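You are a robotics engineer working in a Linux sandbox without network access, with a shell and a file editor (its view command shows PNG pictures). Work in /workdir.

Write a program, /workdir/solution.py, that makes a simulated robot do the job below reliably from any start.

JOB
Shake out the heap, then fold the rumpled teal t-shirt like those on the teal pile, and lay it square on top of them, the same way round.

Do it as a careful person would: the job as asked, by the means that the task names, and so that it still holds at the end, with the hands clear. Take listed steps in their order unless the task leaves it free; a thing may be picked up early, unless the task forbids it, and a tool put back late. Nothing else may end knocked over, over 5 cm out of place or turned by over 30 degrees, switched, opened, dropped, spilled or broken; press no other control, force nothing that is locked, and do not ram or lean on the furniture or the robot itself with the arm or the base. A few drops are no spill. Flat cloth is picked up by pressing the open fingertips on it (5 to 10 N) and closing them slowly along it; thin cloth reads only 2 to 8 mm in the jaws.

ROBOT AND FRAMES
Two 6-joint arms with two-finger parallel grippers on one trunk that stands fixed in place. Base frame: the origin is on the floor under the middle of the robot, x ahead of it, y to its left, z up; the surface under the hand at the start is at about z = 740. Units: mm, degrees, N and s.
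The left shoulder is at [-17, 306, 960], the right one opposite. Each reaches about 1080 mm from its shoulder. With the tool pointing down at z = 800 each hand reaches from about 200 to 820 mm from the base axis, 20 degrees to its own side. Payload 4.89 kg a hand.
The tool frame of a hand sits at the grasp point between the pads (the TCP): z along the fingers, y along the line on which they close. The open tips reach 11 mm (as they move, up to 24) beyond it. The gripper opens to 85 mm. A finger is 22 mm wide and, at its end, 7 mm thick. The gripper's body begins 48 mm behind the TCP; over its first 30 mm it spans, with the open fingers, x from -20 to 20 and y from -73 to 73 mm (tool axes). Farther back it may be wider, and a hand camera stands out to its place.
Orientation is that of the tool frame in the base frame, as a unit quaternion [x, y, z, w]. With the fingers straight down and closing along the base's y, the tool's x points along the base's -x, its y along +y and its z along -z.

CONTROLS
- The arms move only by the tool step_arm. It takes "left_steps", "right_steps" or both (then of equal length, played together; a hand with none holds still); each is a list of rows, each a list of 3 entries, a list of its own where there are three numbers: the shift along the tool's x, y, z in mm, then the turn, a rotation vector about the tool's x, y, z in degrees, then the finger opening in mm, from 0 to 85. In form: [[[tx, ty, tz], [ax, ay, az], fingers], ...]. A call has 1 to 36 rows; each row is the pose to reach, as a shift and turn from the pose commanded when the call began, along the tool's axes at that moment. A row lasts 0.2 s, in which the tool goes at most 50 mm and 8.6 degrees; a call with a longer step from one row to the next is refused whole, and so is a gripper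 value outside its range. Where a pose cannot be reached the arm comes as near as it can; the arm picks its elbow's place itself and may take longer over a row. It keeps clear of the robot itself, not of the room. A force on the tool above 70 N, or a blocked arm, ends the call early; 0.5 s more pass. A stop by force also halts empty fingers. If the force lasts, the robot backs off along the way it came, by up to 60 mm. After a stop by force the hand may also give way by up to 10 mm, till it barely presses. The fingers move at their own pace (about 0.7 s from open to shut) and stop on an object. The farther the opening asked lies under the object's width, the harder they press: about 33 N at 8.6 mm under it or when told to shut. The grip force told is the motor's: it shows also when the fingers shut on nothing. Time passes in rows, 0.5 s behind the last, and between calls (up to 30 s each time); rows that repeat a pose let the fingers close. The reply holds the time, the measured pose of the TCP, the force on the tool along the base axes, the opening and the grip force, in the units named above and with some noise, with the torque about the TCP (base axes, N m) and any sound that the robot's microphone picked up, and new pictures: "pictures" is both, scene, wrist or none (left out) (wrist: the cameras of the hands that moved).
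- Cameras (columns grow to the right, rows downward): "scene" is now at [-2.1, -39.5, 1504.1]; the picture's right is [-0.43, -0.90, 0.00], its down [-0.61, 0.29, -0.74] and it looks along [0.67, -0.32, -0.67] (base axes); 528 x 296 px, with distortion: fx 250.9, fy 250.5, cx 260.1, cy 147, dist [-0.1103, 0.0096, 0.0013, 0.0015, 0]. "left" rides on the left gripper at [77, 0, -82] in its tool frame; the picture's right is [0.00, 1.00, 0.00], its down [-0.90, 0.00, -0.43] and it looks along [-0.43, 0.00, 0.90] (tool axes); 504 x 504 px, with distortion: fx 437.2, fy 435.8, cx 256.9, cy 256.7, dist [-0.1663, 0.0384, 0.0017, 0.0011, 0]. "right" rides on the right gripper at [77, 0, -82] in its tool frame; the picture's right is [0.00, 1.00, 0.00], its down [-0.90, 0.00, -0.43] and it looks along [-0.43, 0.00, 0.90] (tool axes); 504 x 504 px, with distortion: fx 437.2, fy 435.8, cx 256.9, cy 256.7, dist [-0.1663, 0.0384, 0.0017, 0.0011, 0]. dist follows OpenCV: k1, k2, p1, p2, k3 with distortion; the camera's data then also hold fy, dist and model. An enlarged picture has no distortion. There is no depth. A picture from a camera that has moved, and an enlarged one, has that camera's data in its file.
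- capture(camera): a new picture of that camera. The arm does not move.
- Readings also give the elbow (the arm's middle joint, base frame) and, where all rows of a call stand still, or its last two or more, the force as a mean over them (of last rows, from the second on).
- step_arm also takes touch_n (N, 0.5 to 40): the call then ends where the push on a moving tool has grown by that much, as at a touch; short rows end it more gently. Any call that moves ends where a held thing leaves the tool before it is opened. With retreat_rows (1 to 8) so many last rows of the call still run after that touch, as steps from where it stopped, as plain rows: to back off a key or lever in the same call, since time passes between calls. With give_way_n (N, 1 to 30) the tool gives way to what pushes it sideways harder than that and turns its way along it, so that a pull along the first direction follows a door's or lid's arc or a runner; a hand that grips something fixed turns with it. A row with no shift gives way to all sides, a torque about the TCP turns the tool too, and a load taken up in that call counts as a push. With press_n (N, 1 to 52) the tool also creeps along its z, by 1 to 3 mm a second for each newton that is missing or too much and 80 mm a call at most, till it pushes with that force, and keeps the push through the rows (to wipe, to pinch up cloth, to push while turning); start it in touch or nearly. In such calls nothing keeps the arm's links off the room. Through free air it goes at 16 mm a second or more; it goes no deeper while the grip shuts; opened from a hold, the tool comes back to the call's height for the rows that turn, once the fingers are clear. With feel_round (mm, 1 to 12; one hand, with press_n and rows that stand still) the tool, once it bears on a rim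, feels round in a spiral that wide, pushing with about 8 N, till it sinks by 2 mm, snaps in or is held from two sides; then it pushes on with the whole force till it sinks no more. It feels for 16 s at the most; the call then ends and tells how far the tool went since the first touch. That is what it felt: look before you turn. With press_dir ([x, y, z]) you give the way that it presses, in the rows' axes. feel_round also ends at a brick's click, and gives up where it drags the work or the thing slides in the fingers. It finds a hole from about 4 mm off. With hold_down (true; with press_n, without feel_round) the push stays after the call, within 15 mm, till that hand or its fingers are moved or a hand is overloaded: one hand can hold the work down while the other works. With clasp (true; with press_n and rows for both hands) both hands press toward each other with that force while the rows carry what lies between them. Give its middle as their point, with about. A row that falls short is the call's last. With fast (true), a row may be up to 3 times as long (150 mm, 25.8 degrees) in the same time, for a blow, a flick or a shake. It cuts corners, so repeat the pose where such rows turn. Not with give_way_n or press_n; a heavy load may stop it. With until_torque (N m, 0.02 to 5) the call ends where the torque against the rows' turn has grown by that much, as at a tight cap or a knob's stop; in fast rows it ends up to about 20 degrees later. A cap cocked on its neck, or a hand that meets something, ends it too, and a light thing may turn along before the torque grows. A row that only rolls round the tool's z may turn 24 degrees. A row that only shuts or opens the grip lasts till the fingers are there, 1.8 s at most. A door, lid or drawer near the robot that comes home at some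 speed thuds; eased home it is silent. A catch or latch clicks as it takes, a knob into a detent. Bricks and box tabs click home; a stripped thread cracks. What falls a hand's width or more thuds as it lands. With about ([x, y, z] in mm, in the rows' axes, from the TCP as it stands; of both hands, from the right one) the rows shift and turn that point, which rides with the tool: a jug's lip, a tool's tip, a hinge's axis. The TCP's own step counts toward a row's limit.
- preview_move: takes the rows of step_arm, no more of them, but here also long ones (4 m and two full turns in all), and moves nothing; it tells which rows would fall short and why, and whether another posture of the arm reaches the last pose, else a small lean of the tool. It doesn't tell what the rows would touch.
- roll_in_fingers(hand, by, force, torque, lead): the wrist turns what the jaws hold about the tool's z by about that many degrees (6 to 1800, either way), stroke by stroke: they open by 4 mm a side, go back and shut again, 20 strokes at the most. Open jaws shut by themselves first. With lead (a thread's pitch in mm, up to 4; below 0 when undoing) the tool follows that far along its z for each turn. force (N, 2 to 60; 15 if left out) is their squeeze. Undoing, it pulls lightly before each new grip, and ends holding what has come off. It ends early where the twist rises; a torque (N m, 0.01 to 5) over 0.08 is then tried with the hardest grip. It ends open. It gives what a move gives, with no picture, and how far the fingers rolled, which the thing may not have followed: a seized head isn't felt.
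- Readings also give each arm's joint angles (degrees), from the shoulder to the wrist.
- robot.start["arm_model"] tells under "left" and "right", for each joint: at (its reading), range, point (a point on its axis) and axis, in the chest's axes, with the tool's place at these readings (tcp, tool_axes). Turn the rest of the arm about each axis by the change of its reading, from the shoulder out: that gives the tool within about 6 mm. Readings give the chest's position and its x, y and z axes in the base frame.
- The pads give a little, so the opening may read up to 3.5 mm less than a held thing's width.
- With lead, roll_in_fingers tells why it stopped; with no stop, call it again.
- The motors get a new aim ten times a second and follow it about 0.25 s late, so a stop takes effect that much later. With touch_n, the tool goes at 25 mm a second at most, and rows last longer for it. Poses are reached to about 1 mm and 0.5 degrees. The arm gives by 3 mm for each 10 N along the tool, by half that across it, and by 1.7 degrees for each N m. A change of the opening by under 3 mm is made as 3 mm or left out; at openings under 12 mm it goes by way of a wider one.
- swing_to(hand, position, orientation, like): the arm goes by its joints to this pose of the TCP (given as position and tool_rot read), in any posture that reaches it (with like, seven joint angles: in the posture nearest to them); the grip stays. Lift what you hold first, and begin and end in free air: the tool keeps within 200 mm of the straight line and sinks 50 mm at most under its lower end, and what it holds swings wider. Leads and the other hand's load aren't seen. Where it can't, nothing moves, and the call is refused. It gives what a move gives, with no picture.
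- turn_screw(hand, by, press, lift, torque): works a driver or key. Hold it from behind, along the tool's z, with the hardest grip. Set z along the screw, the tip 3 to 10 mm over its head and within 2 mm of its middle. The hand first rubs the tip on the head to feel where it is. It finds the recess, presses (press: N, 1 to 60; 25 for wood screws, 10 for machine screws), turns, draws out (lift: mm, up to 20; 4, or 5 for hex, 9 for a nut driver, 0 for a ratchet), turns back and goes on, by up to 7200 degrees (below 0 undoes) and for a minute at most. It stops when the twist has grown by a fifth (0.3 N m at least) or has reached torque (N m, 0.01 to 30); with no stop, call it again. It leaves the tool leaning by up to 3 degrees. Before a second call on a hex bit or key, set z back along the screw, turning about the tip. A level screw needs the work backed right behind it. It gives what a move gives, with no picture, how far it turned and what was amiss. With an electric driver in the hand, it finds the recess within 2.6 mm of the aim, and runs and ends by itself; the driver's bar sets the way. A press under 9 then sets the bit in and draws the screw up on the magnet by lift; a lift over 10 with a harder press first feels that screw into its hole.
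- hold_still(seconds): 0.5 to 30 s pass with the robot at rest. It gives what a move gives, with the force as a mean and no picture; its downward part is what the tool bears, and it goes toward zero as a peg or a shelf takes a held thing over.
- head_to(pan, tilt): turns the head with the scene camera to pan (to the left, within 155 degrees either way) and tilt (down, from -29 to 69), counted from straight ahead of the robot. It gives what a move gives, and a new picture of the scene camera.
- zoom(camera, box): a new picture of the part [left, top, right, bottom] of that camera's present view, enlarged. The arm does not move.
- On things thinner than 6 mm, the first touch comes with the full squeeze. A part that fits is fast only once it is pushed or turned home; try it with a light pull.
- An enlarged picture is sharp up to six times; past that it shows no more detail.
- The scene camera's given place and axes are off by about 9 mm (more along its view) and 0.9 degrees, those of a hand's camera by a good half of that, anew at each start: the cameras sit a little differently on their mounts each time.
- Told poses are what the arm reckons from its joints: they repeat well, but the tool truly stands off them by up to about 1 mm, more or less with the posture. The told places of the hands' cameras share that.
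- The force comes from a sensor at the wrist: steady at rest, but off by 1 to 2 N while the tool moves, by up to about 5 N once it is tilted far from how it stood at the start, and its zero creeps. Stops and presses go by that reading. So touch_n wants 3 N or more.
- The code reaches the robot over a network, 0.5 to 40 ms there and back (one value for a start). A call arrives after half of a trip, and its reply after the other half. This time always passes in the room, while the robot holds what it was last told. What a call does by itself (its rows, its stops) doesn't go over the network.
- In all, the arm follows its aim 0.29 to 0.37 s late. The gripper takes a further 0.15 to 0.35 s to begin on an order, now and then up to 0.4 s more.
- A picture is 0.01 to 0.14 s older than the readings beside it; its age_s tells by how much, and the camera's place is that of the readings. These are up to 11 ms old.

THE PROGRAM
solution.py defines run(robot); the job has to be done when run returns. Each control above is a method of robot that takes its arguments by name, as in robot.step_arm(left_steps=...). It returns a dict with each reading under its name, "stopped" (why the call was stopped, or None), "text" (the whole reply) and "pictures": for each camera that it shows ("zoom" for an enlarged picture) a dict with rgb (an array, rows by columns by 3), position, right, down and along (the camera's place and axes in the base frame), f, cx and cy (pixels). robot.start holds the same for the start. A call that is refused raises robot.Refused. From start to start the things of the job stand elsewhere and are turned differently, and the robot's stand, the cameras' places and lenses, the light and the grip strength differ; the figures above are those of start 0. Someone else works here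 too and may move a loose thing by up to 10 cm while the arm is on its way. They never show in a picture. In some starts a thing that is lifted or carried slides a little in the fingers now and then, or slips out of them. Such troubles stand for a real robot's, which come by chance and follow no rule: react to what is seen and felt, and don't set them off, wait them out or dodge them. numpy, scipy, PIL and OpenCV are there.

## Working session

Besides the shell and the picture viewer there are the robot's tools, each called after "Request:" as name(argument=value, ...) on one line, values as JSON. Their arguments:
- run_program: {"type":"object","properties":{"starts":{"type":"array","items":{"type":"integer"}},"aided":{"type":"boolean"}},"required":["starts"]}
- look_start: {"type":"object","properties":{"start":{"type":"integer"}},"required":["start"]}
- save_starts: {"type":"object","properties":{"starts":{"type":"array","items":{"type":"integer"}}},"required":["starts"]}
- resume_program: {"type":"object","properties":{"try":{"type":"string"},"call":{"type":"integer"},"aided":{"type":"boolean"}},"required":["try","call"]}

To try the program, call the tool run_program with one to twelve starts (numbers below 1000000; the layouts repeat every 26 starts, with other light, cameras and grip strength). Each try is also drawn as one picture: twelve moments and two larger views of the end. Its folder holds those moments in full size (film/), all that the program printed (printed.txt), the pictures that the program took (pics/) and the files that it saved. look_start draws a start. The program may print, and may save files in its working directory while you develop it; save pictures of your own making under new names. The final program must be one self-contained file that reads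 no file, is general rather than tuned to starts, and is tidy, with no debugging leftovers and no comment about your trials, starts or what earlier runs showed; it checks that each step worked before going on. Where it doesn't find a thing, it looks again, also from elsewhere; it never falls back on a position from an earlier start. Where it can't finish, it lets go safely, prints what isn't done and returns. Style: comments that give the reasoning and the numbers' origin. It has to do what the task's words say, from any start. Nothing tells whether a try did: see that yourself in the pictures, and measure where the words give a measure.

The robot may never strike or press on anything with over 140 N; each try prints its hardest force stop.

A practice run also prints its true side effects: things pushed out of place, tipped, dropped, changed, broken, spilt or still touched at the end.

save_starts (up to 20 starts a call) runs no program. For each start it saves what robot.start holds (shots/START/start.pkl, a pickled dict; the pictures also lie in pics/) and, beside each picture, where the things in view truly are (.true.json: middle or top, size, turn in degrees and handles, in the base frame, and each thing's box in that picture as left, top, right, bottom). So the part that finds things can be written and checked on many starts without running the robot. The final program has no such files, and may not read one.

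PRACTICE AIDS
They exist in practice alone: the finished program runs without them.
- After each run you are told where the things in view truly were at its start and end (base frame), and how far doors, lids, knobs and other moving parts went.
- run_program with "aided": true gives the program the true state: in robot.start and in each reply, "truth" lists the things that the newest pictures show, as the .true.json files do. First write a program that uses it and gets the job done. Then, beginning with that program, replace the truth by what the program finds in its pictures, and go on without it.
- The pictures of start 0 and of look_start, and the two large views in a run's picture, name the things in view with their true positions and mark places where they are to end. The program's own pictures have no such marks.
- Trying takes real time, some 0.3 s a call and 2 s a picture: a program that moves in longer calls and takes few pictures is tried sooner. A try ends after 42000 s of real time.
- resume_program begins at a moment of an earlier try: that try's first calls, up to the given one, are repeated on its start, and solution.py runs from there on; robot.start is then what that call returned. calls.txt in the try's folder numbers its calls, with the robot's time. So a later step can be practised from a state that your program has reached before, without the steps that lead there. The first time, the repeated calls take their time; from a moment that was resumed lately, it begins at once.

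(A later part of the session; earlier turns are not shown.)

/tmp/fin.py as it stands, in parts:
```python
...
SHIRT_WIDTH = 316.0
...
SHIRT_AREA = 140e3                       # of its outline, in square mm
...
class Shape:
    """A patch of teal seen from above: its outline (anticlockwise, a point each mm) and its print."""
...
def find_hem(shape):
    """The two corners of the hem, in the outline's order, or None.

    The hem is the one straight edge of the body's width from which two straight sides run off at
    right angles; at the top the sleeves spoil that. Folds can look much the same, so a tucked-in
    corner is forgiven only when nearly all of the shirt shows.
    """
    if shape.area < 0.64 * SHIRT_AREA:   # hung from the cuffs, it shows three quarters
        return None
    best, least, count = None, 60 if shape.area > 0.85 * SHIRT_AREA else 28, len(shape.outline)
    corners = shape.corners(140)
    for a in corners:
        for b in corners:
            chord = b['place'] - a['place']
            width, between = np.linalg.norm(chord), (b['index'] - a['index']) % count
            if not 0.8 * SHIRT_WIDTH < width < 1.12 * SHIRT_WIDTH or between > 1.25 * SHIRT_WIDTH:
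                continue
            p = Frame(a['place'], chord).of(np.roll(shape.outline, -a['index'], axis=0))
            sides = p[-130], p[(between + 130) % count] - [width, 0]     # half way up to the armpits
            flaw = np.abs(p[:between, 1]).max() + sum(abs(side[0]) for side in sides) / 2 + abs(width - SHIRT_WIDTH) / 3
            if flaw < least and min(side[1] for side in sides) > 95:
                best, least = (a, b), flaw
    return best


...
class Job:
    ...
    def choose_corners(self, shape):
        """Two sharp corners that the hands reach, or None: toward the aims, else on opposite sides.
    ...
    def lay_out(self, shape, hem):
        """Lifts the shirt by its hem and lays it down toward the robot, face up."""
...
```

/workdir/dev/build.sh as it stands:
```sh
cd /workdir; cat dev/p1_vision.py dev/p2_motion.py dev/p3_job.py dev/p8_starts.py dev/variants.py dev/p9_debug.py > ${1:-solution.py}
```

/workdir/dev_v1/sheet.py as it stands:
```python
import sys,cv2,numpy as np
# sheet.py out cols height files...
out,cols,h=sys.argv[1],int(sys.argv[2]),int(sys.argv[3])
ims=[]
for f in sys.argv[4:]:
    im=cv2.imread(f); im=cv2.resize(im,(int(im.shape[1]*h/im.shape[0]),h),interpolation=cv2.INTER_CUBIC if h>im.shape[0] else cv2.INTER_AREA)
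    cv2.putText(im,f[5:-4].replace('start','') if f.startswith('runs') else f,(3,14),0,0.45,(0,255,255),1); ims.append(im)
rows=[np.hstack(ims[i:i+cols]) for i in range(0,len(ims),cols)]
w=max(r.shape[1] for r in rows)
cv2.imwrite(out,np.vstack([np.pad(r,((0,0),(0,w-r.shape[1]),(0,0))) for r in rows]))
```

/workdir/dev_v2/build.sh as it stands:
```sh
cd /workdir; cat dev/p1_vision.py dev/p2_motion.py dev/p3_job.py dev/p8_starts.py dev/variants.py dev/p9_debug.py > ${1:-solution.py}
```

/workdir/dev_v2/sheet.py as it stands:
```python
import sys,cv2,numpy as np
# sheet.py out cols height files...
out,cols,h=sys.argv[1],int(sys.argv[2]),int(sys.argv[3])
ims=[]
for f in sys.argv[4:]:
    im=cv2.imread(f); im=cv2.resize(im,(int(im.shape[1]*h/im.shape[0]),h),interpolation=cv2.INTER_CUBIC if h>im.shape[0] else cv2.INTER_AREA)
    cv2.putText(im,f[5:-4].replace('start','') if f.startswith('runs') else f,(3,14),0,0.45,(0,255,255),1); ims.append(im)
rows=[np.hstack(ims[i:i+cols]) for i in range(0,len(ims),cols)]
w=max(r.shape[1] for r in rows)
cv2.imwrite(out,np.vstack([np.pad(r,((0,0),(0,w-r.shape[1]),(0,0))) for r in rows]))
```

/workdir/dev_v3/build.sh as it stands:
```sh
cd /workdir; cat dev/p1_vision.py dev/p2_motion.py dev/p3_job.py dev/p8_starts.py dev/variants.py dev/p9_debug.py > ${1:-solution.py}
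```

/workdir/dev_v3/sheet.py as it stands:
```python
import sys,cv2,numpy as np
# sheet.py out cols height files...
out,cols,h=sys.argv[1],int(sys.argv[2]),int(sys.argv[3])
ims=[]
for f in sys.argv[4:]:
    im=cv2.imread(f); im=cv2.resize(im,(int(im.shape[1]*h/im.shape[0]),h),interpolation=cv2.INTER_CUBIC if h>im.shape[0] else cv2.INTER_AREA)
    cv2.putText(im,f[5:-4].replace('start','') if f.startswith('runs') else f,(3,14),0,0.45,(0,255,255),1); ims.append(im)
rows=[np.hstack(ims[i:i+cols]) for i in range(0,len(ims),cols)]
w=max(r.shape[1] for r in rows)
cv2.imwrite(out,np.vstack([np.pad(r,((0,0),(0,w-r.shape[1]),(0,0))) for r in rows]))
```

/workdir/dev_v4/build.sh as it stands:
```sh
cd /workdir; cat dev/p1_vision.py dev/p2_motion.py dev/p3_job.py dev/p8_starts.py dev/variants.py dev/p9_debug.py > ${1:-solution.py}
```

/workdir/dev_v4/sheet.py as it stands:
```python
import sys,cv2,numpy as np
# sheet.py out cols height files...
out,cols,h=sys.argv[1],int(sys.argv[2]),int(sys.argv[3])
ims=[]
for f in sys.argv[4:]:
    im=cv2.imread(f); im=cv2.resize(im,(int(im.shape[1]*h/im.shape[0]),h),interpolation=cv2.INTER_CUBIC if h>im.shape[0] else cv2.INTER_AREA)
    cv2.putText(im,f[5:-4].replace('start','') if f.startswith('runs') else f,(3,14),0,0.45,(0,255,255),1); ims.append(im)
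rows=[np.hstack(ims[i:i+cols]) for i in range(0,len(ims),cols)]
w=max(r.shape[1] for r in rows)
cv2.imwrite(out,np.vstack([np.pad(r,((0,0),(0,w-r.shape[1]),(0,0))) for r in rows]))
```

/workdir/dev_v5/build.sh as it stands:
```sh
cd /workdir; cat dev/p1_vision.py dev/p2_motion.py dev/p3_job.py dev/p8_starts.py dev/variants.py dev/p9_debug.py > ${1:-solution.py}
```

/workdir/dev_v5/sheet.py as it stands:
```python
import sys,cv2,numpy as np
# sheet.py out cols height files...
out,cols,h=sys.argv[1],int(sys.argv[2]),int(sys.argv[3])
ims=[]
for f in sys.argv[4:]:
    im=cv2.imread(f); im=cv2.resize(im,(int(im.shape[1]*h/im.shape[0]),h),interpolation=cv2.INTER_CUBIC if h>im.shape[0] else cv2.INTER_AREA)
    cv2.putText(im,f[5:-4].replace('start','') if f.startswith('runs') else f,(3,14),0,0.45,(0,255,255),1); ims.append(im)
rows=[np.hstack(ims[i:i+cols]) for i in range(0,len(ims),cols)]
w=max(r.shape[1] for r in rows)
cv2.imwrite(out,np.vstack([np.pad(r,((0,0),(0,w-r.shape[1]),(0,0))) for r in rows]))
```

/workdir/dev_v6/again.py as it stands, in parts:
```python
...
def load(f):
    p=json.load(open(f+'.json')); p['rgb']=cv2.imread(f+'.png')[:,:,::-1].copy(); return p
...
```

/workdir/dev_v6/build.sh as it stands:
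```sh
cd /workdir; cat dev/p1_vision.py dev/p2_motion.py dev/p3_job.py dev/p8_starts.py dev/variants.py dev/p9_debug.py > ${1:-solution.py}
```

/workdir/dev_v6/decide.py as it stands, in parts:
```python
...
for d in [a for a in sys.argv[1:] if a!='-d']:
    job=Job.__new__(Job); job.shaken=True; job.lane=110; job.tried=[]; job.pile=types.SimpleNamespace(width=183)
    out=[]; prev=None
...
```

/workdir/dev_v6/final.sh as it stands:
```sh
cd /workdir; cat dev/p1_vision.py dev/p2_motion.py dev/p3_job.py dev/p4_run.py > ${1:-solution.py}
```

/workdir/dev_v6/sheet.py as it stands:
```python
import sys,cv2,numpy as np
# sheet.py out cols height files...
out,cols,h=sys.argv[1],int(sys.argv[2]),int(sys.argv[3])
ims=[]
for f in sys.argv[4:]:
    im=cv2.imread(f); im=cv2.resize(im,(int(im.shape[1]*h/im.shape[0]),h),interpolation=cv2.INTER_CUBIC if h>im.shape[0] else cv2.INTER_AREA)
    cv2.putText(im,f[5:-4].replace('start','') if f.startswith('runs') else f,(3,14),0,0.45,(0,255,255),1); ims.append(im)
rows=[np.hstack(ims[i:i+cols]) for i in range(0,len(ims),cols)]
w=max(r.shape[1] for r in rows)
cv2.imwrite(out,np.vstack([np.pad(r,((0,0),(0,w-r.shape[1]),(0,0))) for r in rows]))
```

```bash
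cd /workdir; python3 - <<'EOF'
p = open('dev/p1_vision.py').read()
def sub(a, b):
    global p
    assert p.count(a) == 1, (p.count(a), a)
    p = p.replace(a, b)
sub("""    if shape.area < 0.64 * SHIRT_AREA:   # hung from the cuffs, it shows three quarters
        return None
    best, least, count = None, 60 if shape.area > 0.85 * SHIRT_AREA else 28, len(shape.outline)
    corners = shape.corners(140)
""", """    if shape.area < 0.6 * SHIRT_AREA:    # hung from the cuffs, it shows three quarters
        return None
    least, narrowest = (60, 0.8) if shape.area > 0.85 * SHIRT_AREA else (45, 0.88)       # flaws in mm, part of the width
    best, corners, count = None, shape.corners(140), len(shape.outline)
""")
sub("if not 0.8 * SHIRT_WIDTH < width < 1.12 * SHIRT_WIDTH or", "if not narrowest < width / SHIRT_WIDTH < 1.12 or")
open('dev/p1_vision.py', 'w').write(p)
EOF
cat > dev/variants.py <<'EOF'
VARIANTS = {}
EOF
sh dev/build.sh /tmp/dbg.py; sh dev/final.sh /tmp/fin.py; sed -i 's/job.shaken=True;/job.shaken=job.laid_out=True; job.aims=None; job.missed=[];/' dev/decide.py; python3 dev/decide.py runs/01[56]_* | cut -c1-200; for k in 0 7 25 13; do python3 dev/mock.py /tmp/dbg.py $k 2>&1 | grep -E 'MOCK|RESULT|Trace|Error|Setback' | head -5; done
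```

```text
015_start53 02:lay_out 03:fold+1 04:fold-1 05:put(187)
015_start54 02:lay_out 03:fold+1 04:fold-1 05:put(173)
015_start55 02:lay_out 03:fold+1 04:fold-1 05:put(174)
015_start58 02:lay_out 03:fold+1 04:fold-1 05:put(174)
015_start60 02:lay_out 03:fold+1 04:fold-1 05:put(174)
015_start61 02:lay_out 03:fold+1 04:fold-1 05:put(175) 09:shake_out 10:shake_out 12:shake_out 14:shake_out 16:shake_out 18:shake_out 20:shake_out 22:shake_out 24:shake_out 26:shake_out 28:shake_out 30
015_start62 03:shake_out 05:shake_out 06:lay_out 07:fold+1 08:fold-1 09:put(173)
015_start63 02:lay_out 04:shake_out 06:shake_out 07:shake_out 08:shake_out 09:lay_out 10:fold+1 11:fold-1 12:put(172)
015_start65 02:lay_out 03:fold+1 04:fold-1 05:put(184) 07:shake_out 09:shake_out 10:shake_out 11:shake_out 12:lay_out 13:fold+1 14:fold-1 15:put(172)
015_start66 02:lay_out 03:fold+1 04:fold-1 05:put(174)
015_start73 02:lay_out 03:fold+1 04:fold-1 05:put(181)
015_start77 02:lay_out 03:fold+1 04:fold-1 05:shake_by_collar 06:shake_out 07:lay_out 08:lay_out 09:shake_out 10:shake_out 11:shake_out 12:shake_out 14:shake_out
016_start103 02:lay_out 03:fold+1 04:fold-1 05:put(186)
016_start78 02:lay_out 03:fold+1 04:fold-1 05:shake_by_collar
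016_start82 02:lay_out 03:fold+1 04:fold-1 05:fold+1 06:shake_by_collar 07:shake_out 08:lay_out 09:fold+1 10:fold-1 11:put(170)
016_start83 02:lay_out 03:fold+1 04:fold-1 05:put(183) 06:shake_out 07:lay_out 08:fold+1 09:fold-1 10:put(194)
016_start85 02:lay_out 03:fold+1 04:fold-1 05:put(189) 10:shake_by_collar 11:shake_by_collar 12:lay_out 13:shake_out
016_start90 02:lay_out 03:fold+1 04:fold-1 05:put(197)
016_start93 02:lay_out 03:fold+1 04:fold-1 05:put(193) 06:shake_out 07:shake_out 08:shake_out 09:lay_out 10:lay_out 12:lay_out 14:lay_out
016_start94 02:lay_out 03:fold+1 04:fold-1 05:put(181)
016_start95 02:lay_out 03:fold+1 04:fold-1 05:put(185) 09:shake_by_collar 10:fold+1 11:fold-1 12:fold+1 13:shake_by_collar 14:shake_by_collar
016_start96 02:lay_out 03:fold+1 04:fold-1 05:put(194) 06:shake_by_collar 07:shake_out 08:shake_out 09:lay_out 10:shake_out 11:lay_out
016_start97 02:lay_out 03:fold+1 04:fold-1 05:put(189)
016_start98 02:lay_out 03:fold+1 04:fold-1 05:put(190) 06:shake_out 07:lay_out 08:fold+1 09:fold-1 10:put(190)
RESULT None
RESULT None
RESULT None
   MOCK reach/wall left [ 674. -246.  894.] 815.0 [ 680.  -79. 1136.]
RESULT None
```

```bash
cd /workdir; cat > /tmp/x.py <<'EOF'
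import pickle,types,glob
exec(open('/tmp/fin.py').read())
np.set_printoptions(precision=0,suppress=True)
for f in sorted(glob.glob('/workdir/runs/01[456]_*/shape*.pkl')):
    x=pickle.load(open(f,'rb')); sh=Shape(*x[:3],np.zeros(len(x[0]),bool)); hem=find_hem(sh)
    if not hem or sh.middle[1]<-150 or f.endswith(('02.pkl','03.pkl')): continue
    job=Job.__new__(Job); job.aims=None; job.missed=[]; job.lane=110
    class Done(Exception): pass
    def take(shape,poses,*a): raise Done('take '+str([None if p is None else (p.tip[:2].round().tolist(),int(p.yaw)) for p in poses.values()]))
    def shake(shape):
        c=job.choose_corners(shape); raise Done('side shake aims %s -> %s'%(np.round(job.aims).tolist(),c and [q['place'].round().tolist() for q in c.values()]))
    job.take,job.shake_out=take,shake
    try: job.lay_out(sh,hem)
    except Done as e: print(f[-24:],e)
EOF
python3 /tmp/x.py; python3 dev/sheet.py view/a.png 4 300 runs/016_start93/top0[6-9].png runs/016_start93/top1[0-3].png
```

```text
/014_start31/shape11.pkl take [([526.0, 208.0], -5), ([506.0, -23.0], -5)]
/014_start44/shape09.pkl take [([575.0, 282.0], -7), ([544.0, 47.0], -7)]
/014_start45/shape14.pkl take [([569.0, -33.0], 73), ([789.0, -98.0], 73)]
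/014_start45/shape15.pkl take [([306.0, 209.0], 0), ([308.0, -15.0], 0)]
/014_start49/shape14.pkl side shake aims [[807.0, -72.0], [464.0, -148.0]] -> [[457.0, 165.0], [807.0, -69.0]]
/014_start50/shape08.pkl take [([790.0, 205.0], 2), ([798.0, -27.0], 2)]
/015_start62/shape06.pkl take [([520.0, 217.0], -1), ([514.0, -27.0], -1)]
/015_start62/shape07.pkl take [([310.0, 208.0], 0), ([307.0, -21.0], 0)]
/015_start63/shape09.pkl take [([516.0, 218.0], 8), ([554.0, -24.0], 8)]
/015_start63/shape10.pkl take [([307.0, 215.0], 0), ([310.0, 14.0], 0)]
/015_start65/shape12.pkl take [([527.0, 221.0], 0), ([530.0, -30.0], 0)]
/015_start65/shape13.pkl take [([307.0, 231.0], 0), ([309.0, -12.0], 0)]
/015_start77/shape07.pkl side shake aims [[543.0, 190.0], [649.0, -145.0]] -> [[544.0, 191.0], [592.0, -123.0]]
/015_start77/shape08.pkl take [([565.0, 253.0], 105), None]
/016_start82/shape08.pkl take [([564.0, 183.0], 0), ([563.0, -58.0], 0)]
/016_start82/shape09.pkl take [([308.0, 220.0], 0), ([306.0, -6.0], 0)]
/016_start83/shape07.pkl take [([531.0, 215.0], 5), ([554.0, -30.0], 5)]
/016_start83/shape08.pkl take [([307.0, 215.0], 0), ([309.0, -22.0], 0)]
/016_start85/shape12.pkl take [([614.0, 308.0], -14), ([556.0, 81.0], -14)]
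/016_start93/shape09.pkl side shake aims [[545.0, -166.0], [360.0, 133.0]] -> [[538.0, 279.0], [572.0, -157.0]]
/016_start93/shape10.pkl side shake aims [[549.0, -166.0], [358.0, 128.0]] -> [[538.0, 279.0], [573.0, -158.0]]
/016_start93/shape11.pkl side shake aims [[549.0, -166.0], [358.0, 128.0]] -> [[538.0, 279.0], [573.0, -158.0]]
/016_start93/shape12.pkl side shake aims [[549.0, -166.0], [358.0, 128.0]] -> [[538.0, 280.0], [573.0, -158.0]]
/016_start93/shape13.pkl side shake aims [[549.0, -166.0], [358.0, 128.0]] -> [[538.0, 280.0], [573.0, -158.0]]
/016_start93/shape14.pkl side shake aims [[548.0, -166.0], [357.0, 128.0]] -> [[538.0, 279.0], [573.0, -158.0]]
/016_start93/shape15.pkl side shake aims [[548.0, -166.0], [357.0, 128.0]] -> [[538.0, 279.0], [573.0, -158.0]]
/016_start96/shape09.pkl take [([512.0, 226.0], 0), ([515.0, -12.0], 0)]
/016_start96/shape11.pkl side shake aims [[788.0, -83.0], [441.0, -141.0]] -> [[788.0, -75.0], [515.0, -130.0]]
/016_start98/shape07.pkl take [([577.0, 269.0], -12), ([526.0, 28.0], -12)]
/016_start98/shape08.pkl take [([310.0, 221.0], 0), ([309.0, -22.0], 0)]
```

View /workdir/view/a.png

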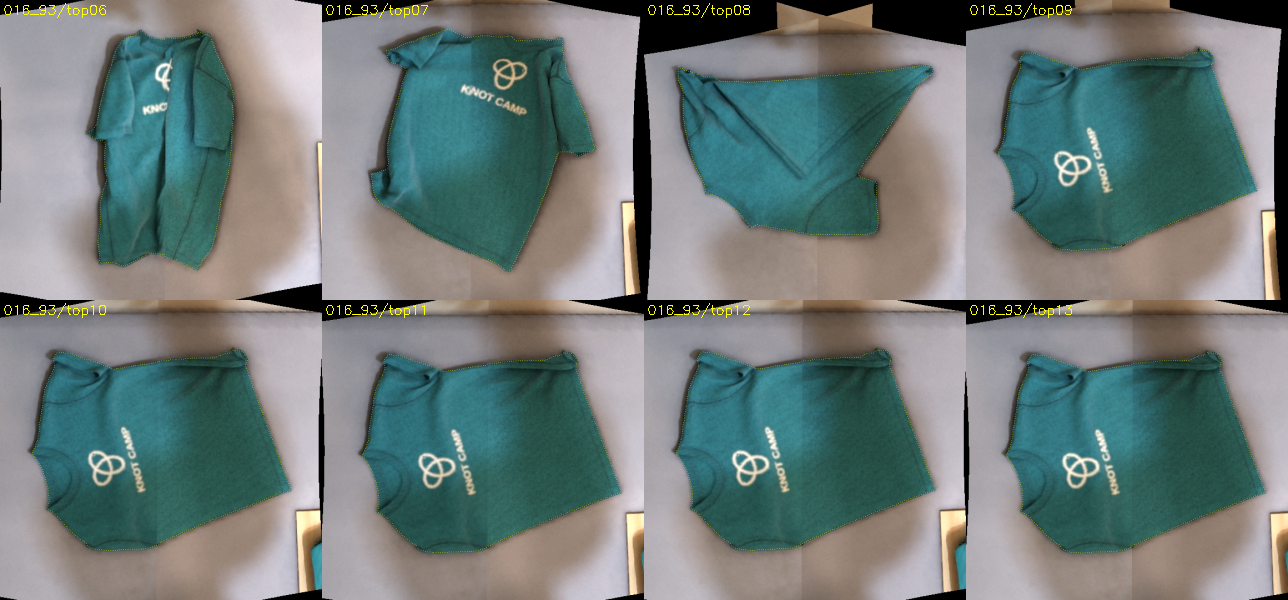

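```bash
cd /workdir; cat > dev/variants.py <<'EOF'
VARIANTS = {k: dict(cap=260) for k in range(26)}
EOF
sh dev/build.sh; python3 -m py_compile solution.py
```

```text
(no output)
```

Request:
run_program(starts=[111,129,126,121,112,116,104,108,117,113,114,123], aided=true)

```text
start 111: the program ran to its end; ended at 261 s after 92 calls; force stops 0; side effects: none; picture: runs/021_start111/film.png
truly, at the start (base frame, mm): teal t-shirt middle [651.0, -469.0, 772.0], its own corners (two of the hem, then the upper outer ends) [[572.0, -476.0, 741.0], [644.0, -465.0, 741.0], [703.0, -565.0, 741.0], [593.0, -394.0, 741.0]], the middle of its top edge [735.0, -488.0, 745.0], 21% lying open
truly, at the end (base frame, mm): teal t-shirt middle [620.0, 76.0, 749.0], its own corners (two of the hem, then the upper outer ends) [[829.0, 120.0, 757.0], [802.0, -60.0, 742.0], [508.0, -86.0, 745.0], [500.0, 226.0, 742.0]], the middle of its top edge [581.0, 81.0, 742.0], 59% lying open

start 129: the program ran to its end; ended at 262 s after 94 calls; force stops 0; side effects: none; picture: runs/021_start129/film.png
truly, at the start (base frame, mm): teal t-shirt middle [670.0, -465.0, 772.0], its own corners (two of the hem, then the upper outer ends) [[591.0, -455.0, 741.0], [664.0, -461.0, 741.0], [700.0, -571.0, 741.0], [630.0, -380.0, 741.0]], the middle of its top edge [748.0, -503.0, 745.0], 20% lying open; folded teal t-shirt middle [393.0, -358.0, 777.0], turned -73.0 degrees; folded teal t-shirt middle [395.0, -361.0, 756.0], turned -76.0 degrees; shirt board middle [393.0, -363.0, 743.0], turned -75.0 degrees
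truly, at the end (base frame, mm): teal t-shirt middle [712.0, 166.0, 747.0], its own corners (two of the hem, then the upper outer ends) [[548.0, 25.0, 745.0], [815.0, -90.0, 743.0], [620.0, 130.0, 741.0], [602.0, 358.0, 746.0]], the middle of its top edge [759.0, 333.0, 741.0], 63% lying open

start 126: the program ran to its end; ended at 171 s after 63 calls; force stops 0; side effects: none; picture: runs/021_start126/film.png
truly, at the start (base frame, mm): teal t-shirt middle [745.0, -386.0, 772.0], its own corners (two of the hem, then the upper outer ends) [[669.0, -364.0, 741.0], [740.0, -381.0, 741.0], [759.0, -496.0, 741.0], [719.0, -295.0, 741.0]], the middle of its top edge [816.0, -436.0, 745.0], 20% lying open; folded teal t-shirt middle [419.0, -339.0, 777.0], turned -72.0 degrees; folded teal t-shirt middle [421.0, -344.0, 756.0], turned -74.0 degrees; shirt board middle [419.0, -344.0, 743.0], turned -73.0 degrees
truly, at the end (base frame, mm): teal t-shirt middle [405.0, -342.0, 801.0], its own corners (two of the hem, then the upper outer ends) [[474.0, -251.0, 803.0], [505.0, -347.0, 798.0], [446.0, -303.0, 811.0], [438.0, -323.0, 793.0]], the middle of its top edge [514.0, -320.0, 789.0], 30% lying open; folded teal t-shirt middle [419.0, -339.0, 777.0], turned -72.0 degrees; folded teal t-shirt middle [421.0, -344.0, 756.0], turned -74.0 degrees; shirt board middle [419.0, -344.0, 743.0], turned -73.0 degrees

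start 121: the program ran to its end; ended at 161 s after 59 calls; force stops 0; side effects: none; picture: runs/021_start121/film.png
truly, at the start (base frame, mm): teal t-shirt middle [651.0, -451.0, 772.0], its own corners (two of the hem, then the upper outer ends) [[572.0, -446.0, 741.0], [645.0, -447.0, 741.0], [689.0, -555.0, 741.0], [605.0, -368.0, 741.0]], the middle of its top edge [732.0, -484.0, 745.0], 21% lying open; folded teal t-shirt middle [387.0, -320.0, 777.0], turned -104.0 degrees; folded teal t-shirt middle [383.0, -330.0, 756.0], turned -106.0 degrees; shirt board middle [384.0, -325.0, 743.0], turned -105.0 degrees
truly, at the end (base frame, mm): teal t-shirt middle [372.0, -321.0, 801.0], its own corners (two of the hem, then the upper outer ends) [[483.0, -292.0, 794.0], [450.0, -390.0, 798.0], [426.0, -303.0, 802.0], [400.0, -320.0, 800.0]], the middle of its top edge [479.0, -354.0, 789.0], 28% lying open; folded teal t-shirt middle [387.0, -320.0, 777.0], turned -104.0 degrees; folded teal t-shirt middle [383.0, -330.0, 756.0], turned -106.0 degrees; shirt board middle [384.0, -325.0, 743.0], turned -105.0 degrees

start 112: the program ran to its end; ended at 168 s after 62 calls; force stops 0; side effects: none; picture: runs/021_start112/film.png
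truly, at the start (base frame, mm): teal t-shirt middle [732.0, -418.0, 772.0], its own corners (two of the hem, then the upper outer ends) [[653.0, -407.0, 741.0], [726.0, -413.0, 741.0], [762.0, -524.0, 741.0], [692.0, -332.0, 741.0]], the middle of its top edge [810.0, -456.0, 745.0], 21% lying open; folded teal t-shirt middle [403.0, -367.0, 777.0], turned -104.0 degrees; folded teal t-shirt middle [399.0, -377.0, 756.0], turned -107.0 degrees; shirt board middle [401.0, -372.0, 743.0], turned -105.0 degrees
truly, at the end (base frame, mm): teal t-shirt middle [390.0, -371.0, 802.0], its own corners (two of the hem, then the upper outer ends) [[492.0, -357.0, 798.0], [466.0, -434.0, 798.0], [449.0, -352.0, 805.0], [415.0, -384.0, 801.0]], the middle of its top edge [495.0, -403.0, 789.0], 29% lying open; folded teal t-shirt middle [403.0, -367.0, 777.0], turned -104.0 degrees; folded teal t-shirt middle [399.0, -377.0, 756.0], turned -107.0 degrees; shirt board middle [401.0, -372.0, 743.0], turned -105.0 degrees

start 116: the program ran to its end; ended at 164 s after 60 calls; force stops 0; side effects: none; picture: runs/021_start116/film.png
truly, at the start (base frame, mm): teal t-shirt middle [734.0, -442.0, 772.0], its own corners (two of the hem, then the upper outer ends) [[658.0, -465.0, 741.0], [726.0, -440.0, 741.0], [805.0, -526.0, 741.0], [662.0, -381.0, 741.0]], the middle of its top edge [821.0, -445.0, 745.0], 21% lying open; folded teal t-shirt middle [405.0, -360.0, 777.0], turned -112.0 degrees; folded teal t-shirt middle [399.0, -364.0, 756.0], turned -114.0 degrees; shirt board middle [402.0, -364.0, 743.0], turned -113.0 degrees
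truly, at the end (base frame, mm): teal t-shirt middle [393.0, -356.0, 801.0], its own corners (two of the hem, then the upper outer ends) [[488.0, -369.0, 795.0], [470.0, -439.0, 797.0], [438.0, -335.0, 801.0], [420.0, -380.0, 800.0]], the middle of its top edge [490.0, -402.0, 790.0], 27% lying open; folded teal t-shirt middle [405.0, -360.0, 777.0], turned -112.0 degrees; folded teal t-shirt middle [399.0, -364.0, 756.0], turned -114.0 degrees; shirt board middle [402.0, -364.0, 743.0], turned -113.0 degrees

start 104: the program ran to its end; ended at 260 s after 90 calls; force stops 0; side effects: camp tee is still touched; picture: runs/021_start104/film.png
truly, at the start (base frame, mm): teal t-shirt middle [752.0, -382.0, 772.0], its own corners (two of the hem, then the upper outer ends) [[673.0, -377.0, 741.0], [746.0, -378.0, 741.0], [789.0, -486.0, 741.0], [707.0, -299.0, 741.0]], the middle of its top edge [833.0, -415.0, 745.0], 20% lying open; folded teal t-shirt middle [401.0, -273.0, 777.0], turned -85.0 degrees; folded teal t-shirt middle [403.0, -279.0, 756.0], turned -88.0 degrees; shirt board middle [401.0, -278.0, 743.0], turned -87.0 degrees
truly, at the end (base frame, mm): teal t-shirt middle [566.0, 131.0, 1027.0], its own corners (two of the hem, then the upper outer ends) [[559.0, -84.0, 1179.0], [572.0, -83.0, 897.0], [611.0, 212.0, 793.0], [561.0, 273.0, 1179.0]], the middle of its top edge [554.0, 270.0, 1033.0], 13% lying open

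start 108: the program ran to its end; ended at 158 s after 59 calls; force stops 0; side effects: none; picture: runs/021_start108/film.png
truly, at the start (base frame, mm): teal t-shirt middle [746.0, -452.0, 772.0], its own corners (two of the hem, then the upper outer ends) [[672.0, -424.0, 741.0], [742.0, -446.0, 741.0], [752.0, -562.0, 741.0], [727.0, -359.0, 741.0]], the middle of its top edge [814.0, -506.0, 745.0], 21% lying open; folded teal t-shirt middle [397.0, -330.0, 777.0], turned -90.0 degrees; folded teal t-shirt middle [396.0, -340.0, 756.0], turned -93.0 degrees; shirt board middle [396.0, -335.0, 743.0], turned -92.0 degrees
truly, at the end (base frame, mm): teal t-shirt middle [382.0, -330.0, 803.0], its own corners (two of the hem, then the upper outer ends) [[478.0, -312.0, 803.0], [472.0, -340.0, 804.0], [434.0, -299.0, 806.0], [408.0, -332.0, 798.0]], the middle of its top edge [494.0, -330.0, 792.0], 26% lying open; folded teal t-shirt middle [397.0, -330.0, 777.0], turned -90.0 degrees; folded teal t-shirt middle [396.0, -340.0, 756.0], turned -93.0 degrees; shirt board middle [396.0, -335.0, 743.0], turned -92.0 degrees

start 117: the program ran to its end; ended at 155 s after 59 calls; force stops 0; side effects: none; picture: runs/021_start117/film.png
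truly, at the start (base frame, mm): teal t-shirt middle [710.0, -346.0, 772.0], its own corners (two of the hem, then the upper outer ends) [[633.0, -328.0, 741.0], [705.0, -341.0, 741.0], [730.0, -455.0, 741.0], [679.0, -257.0, 741.0]], the middle of its top edge [784.0, -392.0, 745.0], 21% lying open; folded teal t-shirt middle [458.0, -242.0, 777.0], turned -88.0 degrees; folded teal t-shirt middle [457.0, -250.0, 756.0], turned -91.0 degrees; shirt board middle [456.0, -247.0, 743.0], turned -89.0 degrees
truly, at the end (base frame, mm): teal t-shirt middle [442.0, -246.0, 801.0], its own corners (two of the hem, then the upper outer ends) [[538.0, -177.0, 798.0], [528.0, -289.0, 797.0], [482.0, -202.0, 801.0], [467.0, -273.0, 800.0]], the middle of its top edge [557.0, -236.0, 789.0], 28% lying open; folded teal t-shirt middle [457.0, -242.0, 777.0], turned -88.0 degrees; folded teal t-shirt middle [457.0, -250.0, 756.0], turned -91.0 degrees; shirt board middle [456.0, -247.0, 743.0], turned -89.0 degrees

start 113: the program ran to its end; ended at 172 s after 60 calls; force stops 0; side effects: none; picture: runs/021_start113/film.png
truly, at the start (base frame, mm): teal t-shirt middle [751.0, -403.0, 772.0], its own corners (two of the hem, then the upper outer ends) [[674.0, -386.0, 741.0], [746.0, -398.0, 741.0], [772.0, -511.0, 741.0], [719.0, -314.0, 741.0]], the middle of its top edge [826.0, -448.0, 745.0], 21% lying open; folded teal t-shirt middle [413.0, -303.0, 777.0], turned -98.0 degrees; folded teal t-shirt middle [410.0, -317.0, 756.0], turned -100.0 degrees; shirt board middle [411.0, -308.0, 743.0], turned -99.0 degrees
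truly, at the end (base frame, mm): teal t-shirt middle [401.0, -305.0, 801.0], its own corners (two of the hem, then the upper outer ends) [[502.0, -286.0, 797.0], [494.0, -350.0, 798.0], [440.0, -271.0, 801.0], [412.0, -313.0, 802.0]], the middle of its top edge [511.0, -329.0, 792.0], 28% lying open; folded teal t-shirt middle [412.0, -303.0, 777.0], turned -98.0 degrees; folded teal t-shirt middle [410.0, -317.0, 756.0], turned -100.0 degrees; shirt board middle [411.0, -308.0, 743.0], turned -99.0 degrees

start 114: the program ran to its end; ended at 165 s after 60 calls; force stops 0; side effects: none; picture: runs/021_start114/film.png
truly, at the start (base frame, mm): teal t-shirt middle [761.0, -390.0, 772.0], its own corners (two of the hem, then the upper outer ends) [[682.0, -396.0, 741.0], [754.0, -386.0, 741.0], [813.0, -487.0, 741.0], [704.0, -314.0, 741.0]], the middle of its top edge [845.0, -410.0, 745.0], 21% lying open; folded teal t-shirt middle [431.0, -284.0, 777.0], turned -84.0 degrees; folded teal t-shirt middle [433.0, -289.0, 756.0], turned -87.0 degrees; shirt board middle [431.0, -289.0, 743.0], turned -86.0 degrees
truly, at the end (base frame, mm): teal t-shirt middle [421.0, -287.0, 801.0], its own corners (two of the hem, then the upper outer ends) [[509.0, -247.0, 803.0], [519.0, -316.0, 801.0], [458.0, -240.0, 808.0], [442.0, -290.0, 795.0]], the middle of its top edge [530.0, -279.0, 790.0], 28% lying open; folded teal t-shirt middle [431.0, -284.0, 777.0], turned -84.0 degrees; folded teal t-shirt middle [433.0, -289.0, 756.0], turned -87.0 degrees; shirt board middle [430.0, -289.0, 743.0], turned -86.0 degrees

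start 123: the program ran to its end; ended at 161 s after 59 calls; force stops 0; side effects: none; picture: runs/021_start123/film.png
truly, at the start (base frame, mm): teal t-shirt middle [683.0, -470.0, 772.0], its own corners (two of the hem, then the upper outer ends) [[608.0, -495.0, 741.0], [676.0, -469.0, 741.0], [757.0, -553.0, 741.0], [610.0, -410.0, 741.0]], the middle of its top edge [770.0, -471.0, 745.0], 21% lying open; folded teal t-shirt middle [413.0, -359.0, 777.0], turned -95.0 degrees; folded teal t-shirt middle [411.0, -373.0, 756.0], turned -98.0 degrees; shirt board middle [411.0, -364.0, 743.0], turned -97.0 degrees
truly, at the end (base frame, mm): teal t-shirt middle [396.0, -359.0, 801.0], its own corners (two of the hem, then the upper outer ends) [[494.0, -330.0, 796.0], [485.0, -417.0, 797.0], [430.0, -315.0, 804.0], [404.0, -363.0, 797.0]], the middle of its top edge [511.0, -368.0, 789.0], 28% lying open; folded teal t-shirt middle [413.0, -359.0, 777.0], turned -95.0 degrees; folded teal t-shirt middle [411.0, -373.0, 756.0], turned -98.0 degrees; shirt board middle [411.0, -364.0, 743.0], turned -97.0 degrees
```

```bash
cd /workdir; for k in 111 129 104; do echo == $k; grep -v '^ *$' runs/021_start$k/printed.txt | sed '/solution.py/,$d' | grep -vE '^    truth|shift|piles|^\[pinched|^\[survey|^pile' | cut -c1-170; done; python3 dev/judge.py runs/021_*
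```

```text
== 111
layout 7 {'cap': 260}
>> find_shirt t 19.2
>> shake_out t 25.3
>> shake_and_lay t 49.9
    spread False 308.5 [529.5 141.2] -19.8 L [136. 166. 263.  98. -46.   0.] R [120. 185. 144. 118. 178.   0.] hem True
>> lay_out t 60.3
    spread True 430.3 [292.7 101.4] -1.9 L [149. 154. 156. 182. 176. 157.] R [155. 154. 156. 189. 177. 158.] hem True
>> fold_side t 88.1 1
    spread True 433.2 [289.5 115.2] -2.5 L [91. 92. 94. 91. 97. 98.] R [155. 158. 158. 189. 181. 163.] hem False
>> fold_side t 110.7 -1
    spread True 424.6 [294.4  91.6] -2.3 L [109. 108. 106. 104. 102. 101.] R [83. 84. 85. 85. 87. 86.] hem False
>> put_on_pile t 132.8
[stack 8] real 3573 t 159 L z1023.2 F0.2 o23.4 g0 R z1128.9 F-1.6 o23.4 g0
    excess [ 4.9  9.1  0.3 27.6] overhang 3.8 collar [112.2  -1.5] print 3672
>> square_up t 158.6
[stack 9] real 3624 t 165 L z1023.2 F-0.1 o23.4 g0 R z1128.6 F-2.4 o23.4 g0
    excess [ 4.9  6.7  1.  26.7] overhang 2.6 collar [112.1  -2.1] print 3698
inspect the shirt lies off the edges of the pile
Again, since the shirt lies off the edges of the pile.
>> take_off_pile t 165.1
    spread False 200.6 [402.7 115.1] 2.0 L [ 82. 107.  52.   0.   0.   0.] R [121. 131.  63.   0.   0.   0.] hem False
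>> shake_by_collar t 184.1
>> shake_and_lay t 199.5
    spread True 419.7 [316.9 148.6] -7.6 L [ 33.  68.  93. 103. 124. 135.] R [132. 138. 136. 155. 145. 125.] hem False
>> shake_out t 211.0
>> shake_and_lay t 224.0
    spread False 350.6 [659.6 245.9] -57.3 L [161. 109.  59.  23.  -7. -25.] R [ 79. 169. 140. 113.  88.  64.] hem False
>> shake_out t 234.5
>> shake_and_lay t 250.9
    spread False 336.9 [498.6  93.7] -17.4 L [160. 156. 159. 148.  31.   0.] R [155. 118.  94.  78.  60.   0.] hem False
Traceback (most recent call last):
== 129
layout 25 {'cap': 260}
>> find_shirt t 19.5
>> shake_out t 25.4
>> shake_and_lay t 44.0
    spread False 311.7 [606.3 133.1] -43.9 L [280. 232. 116.  49. -23.   0.] R [139. 189.  99.  50.  81.   0.] hem True
>> lay_out t 53.9
    spread True 429.3 [289.6 105.2] -1.8 L [151. 154. 154. 189. 190. 149.] R [145. 154. 152. 166. 188. 160.] hem True
>> fold_side t 82.8 1
    spread True 432.7 [289. 118.] 0.4 L [ 91.  88.  93.  95.  96. 101.] R [152. 159. 157. 195. 202. 167.] hem False
>> fold_side t 100.9 -1
    spread True 429.2 [287.3  91.3] 2.4 L [112. 111. 111. 108. 108. 112.] R [82. 84. 83. 86. 90. 92.] hem False
>> put_on_pile t 122.3
[stack 8] real 3439 t 151 L z1022.1 F-0.3 o23.5 g0 R z1131.4 F-0.9 o24.0 g0
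    excess [ 6.8 12.7 -1.7 19.1] overhang 2.1 collar [108.8  -6.7] print 3431
>> square_up t 150.8
[stack 9] real 3485 t 158 L z1022.9 F-0.2 o23.5 g0 R z1131.7 F-0.3 o24.0 g0
    excess [ 6.6  8.4 -1.4 16.6] overhang 1.7 collar [109.1  -7.4] print 3440
inspect the shirt is not the size of the others
Again, since the shirt is not the size of the others.
>> take_off_pile t 157.6
    spread False 211.0 [406.4  95.9] -3.9 L [102. 148. 132.   0.   0.   0.] R [79. 98. 82.  0.  0.  0.] hem False
>> shake_out t 179.5
>> shake_and_lay t 214.4
    spread True 412.9 [438.6  85.3] 2.9 L [138. 158. 156. 218. 199. 156.] R [143. 125. 124. 197. 169. 133.] hem False
>> shake_by_collar t 226.4
Setback: the shirt lies out of reach.
>> put_down t 226.4 True
>> find_shirt t 231.5
    spread True 412.8 [438.7  85. ] 2.9 L [139. 158. 156. 218. 200. 156.] R [143. 125. 123. 197. 169. 132.] hem False
>> shake_out t 237.8
>> shake_and_lay t 251.6
    not spread; hem True area 92994.3
Traceback (most recent call last):
== 104
layout 0 {'cap': 260}
>> find_shirt t 18.8
>> shake_out t 24.8
>> shake_and_lay t 49.6
    spread False 313.1 [608.4 131.8] -45.6 L [281. 226. 114.  46. -20.   0.] R [143. 187.  96.  54.  83.   0.] hem True
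>> lay_out t 60.7
    spread True 435.3 [289.2  97.6] -0.9 L [155. 155. 154. 166. 181. 160.] R [156. 157. 155. 173. 185. 161.] hem True
>> fold_side t 88.1 1
    spread True 435.6 [288.2 114.5] -1.4 L [85. 87. 88. 84. 87. 91.] R [157. 159. 158. 184. 196. 168.] hem False
>> fold_side t 110.7 -1
    spread True 429.2 [286.6  90.8] 0.2 L [ 99. 102. 100.  93.  95.  96.] R [88. 86. 86. 89. 94. 91.] hem False
>> put_on_pile t 132.6
[stack 8] real 3842 t 160 L z1023.4 F-0.1 o24.0 g0 R z1128.4 F0.6 o23.7 g0
    excess [ 4.2 30.2  2.4 -4.9] overhang 2.8 collar [114.3 -11.8] print 3582
>> square_up t 159.8
[stack 9] real 3869 t 166 L z1023.1 F0.2 o24.0 g0 R z1128.7 F0.1 o23.7 g0
    excess [ 4.1 25.2  2.5 -4.8] overhang 2.6 collar [114.5 -10.8] print 3581
inspect the shirt lies off the edges of the pile
Again, since the shirt lies off the edges of the pile.
>> take_off_pile t 166.2
    spread False 211.8 [399.6 150.5] -1.6 L [43. 56. 72.  0.  0.  0.] R [142. 161. 150.   0.   0.   0.] hem False
>> shake_out t 183.5
>> shake_and_lay t 202.9
    spread False 305.2 [607.8 -43.7] 47.5 L [ 92. 126.  58.  64.  57.   0.] R [138. 169.  89.  40.  -4.   0.] hem False
>> shake_out t 214.2
>> shake_and_lay t 233.9
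    spread False 282.8 [625.3   5. ] 38.7 L [71. 62. 78. 75.  0.  0.] R [197. 192.  60. -18.   0.   0.] hem False
>> shake_out t 244.5
Traceback (most recent call last):
104 not on pile
108 FL [93. 86.] FR [ 95. -83.] NL [-105.   89.] NR [-107.  -87.] w 169/176 neck [97.  0.] top 827 | strip [198. 192. 182. 179. 180. 177.] neck -2 collar -1 print 5 | stack [172. 174. 174. 177. 175.] [177. 225.] 0.93
111 not on pile
112 FL [94. 76.] FR [  96. -100.] NL [-100.   98.] NR [-112.  -97.] w 176/195 neck [ 98. -13.] top 824 | strip [192. 189. 187. 183. 186. 178.] neck -8 collar -6 print -2 | stack [191. 190. 198. 198. 194.] [200. 227.] 0.90
113 FL [92. 84.] FR [  95. -102.] NL [-98.  92.] NR [-103.  -89.] w 185/181 neck [102. -12.] top 824 | strip [190. 187. 187. 181. 184. 184.] neck -6 collar -6 print -5 | stack [179. 181. 184. 187. 188.] [188. 225.] 0.91
114 FL [ 83. 100.] FR [ 99. -93.] NL [-109.   85.] NR [-106.  -91.] w 193/176 neck [99. -5.] top 822 | strip [187. 190. 190. 190. 193. 191.] neck -5 collar -1 print 2 | stack [180. 187. 192. 196. 201.] [201. 229.] 0.89
116 FL [91. 90.] FR [ 92. -93.] NL [-108.   84.] NR [-108.  -86.] w 183/169 neck [95. -7.] top 823 | strip [188. 187. 181. 180. 182. 185.] neck -6 collar -3 print 5 | stack [174. 178. 183. 188. 191.] [191. 224.] 0.90
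117 FL [88. 92.] FR [ 98. -85.] NL [-110.   80.] NR [-114.  -82.] w 177/162 neck [99.  3.] top 823 | strip [193. 176. 172. 168. 171. 174.] neck -1 collar -1 print 2 | stack [168. 180. 190. 201. 183.] [202. 228.] 0.86
121 FL [79. 96.] FR [ 92. -91.] NL [-108.   90.] NR [-110.  -90.] w 187/180 neck [ 97. -11.] top 822 | strip [207. 198. 190. 186. 189. 185.] neck -8 collar -6 print 1 | stack [186. 186. 190. 196. 194.] [197. 228.] 0.90
123 FL [93. 89.] FR [ 97. -88.] NL [-117.   81.] NR [-109.  -90.] w 177/171 neck [98. -0.] top 824 | strip [197. 192. 187. 181. 184. 181.] neck -0 collar 1 print -2 | stack [175. 183. 189. 190. 185.] [190. 232.] 0.91
126 FL [92. 83.] FR [  92. -100.] NL [-115.   88.] NR [-108.  -92.] w 183/180 neck [ 96. -11.] top 825 | strip [211. 204. 191. 187. 189. 189.] neck -0 collar -1 print -4 | stack [190. 195. 201. 201. 195.] [205. 227.] 0.90
129 not on pile
```

```bash
cd /workdir; python3 dev/sheet.py view/a.png 6 400 runs/021_start*/top05.png; for d in runs/021_*; do echo $d $(grep -E '^    spread' $d/printed.txt | sed -n 4p | cut -c1-150); done
```

```text
runs/021_start104 spread True 429.2 [286.6 90.8] 0.2 L [ 99. 102. 100. 93. 95. 96.] R [88. 86. 86. 89. 94. 91.] hem False
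runs/021_start108 spread True 428.7 [285.8 73.5] 1.6 L [129. 123. 113. 104. 97. 93.] R [68. 70. 71. 77. 83. 86.] hem False
runs/021_start111 spread True 424.6 [294.4 91.6] -2.3 L [109. 108. 106. 104. 102. 101.] R [83. 84. 85. 85. 87. 86.] hem False
runs/021_start112 spread True 432.7 [285.5 86.1] -0.8 L [110. 109. 109. 104. 99. 93.] R [81. 80. 78. 81. 87. 86.] hem False
runs/021_start113 spread True 433.2 [286.2 94.7] 0.6 L [101. 101. 102. 100. 98. 97.] R [89. 86. 85. 83. 86. 87.] hem False
runs/021_start114 spread True 432.0 [286.3 104.3] 1.8 L [90. 95. 95. 95. 97. 96.] R [97. 95. 95. 95. 96. 96.] hem False
runs/021_start116 spread True 430.6 [285.8 100.3] 0.2 L [97. 94. 94. 93. 92. 92.] R [91. 93. 88. 88. 90. 93.] hem False
runs/021_start117 spread True 430.4 [283.7 107.1] -0.8 L [102. 91. 91. 87. 86. 85.] R [90. 85. 81. 81. 85. 89.] hem False
runs/021_start121 spread True 428.8 [285. 102.1] -1.2 L [115. 110. 105. 103. 102. 97.] R [92. 88. 85. 84. 87. 90.] hem False
runs/021_start123 spread True 430.6 [286.4 82. ] 1.3 L [106. 103. 99. 93. 93. 91.] R [91. 90. 89. 88. 92. 92.] hem False
runs/021_start126 spread True 428.7 [287.1 94.5] 0.4 L [108. 103. 98. 95. 96. 97.] R [103. 101. 93. 92. 93. 94.] hem False
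runs/021_start129 spread True 429.2 [287.3 91.3] 2.4 L [112. 111. 111. 108. 108. 112.] R [82. 84. 83. 86. 90. 92.] hem False
```

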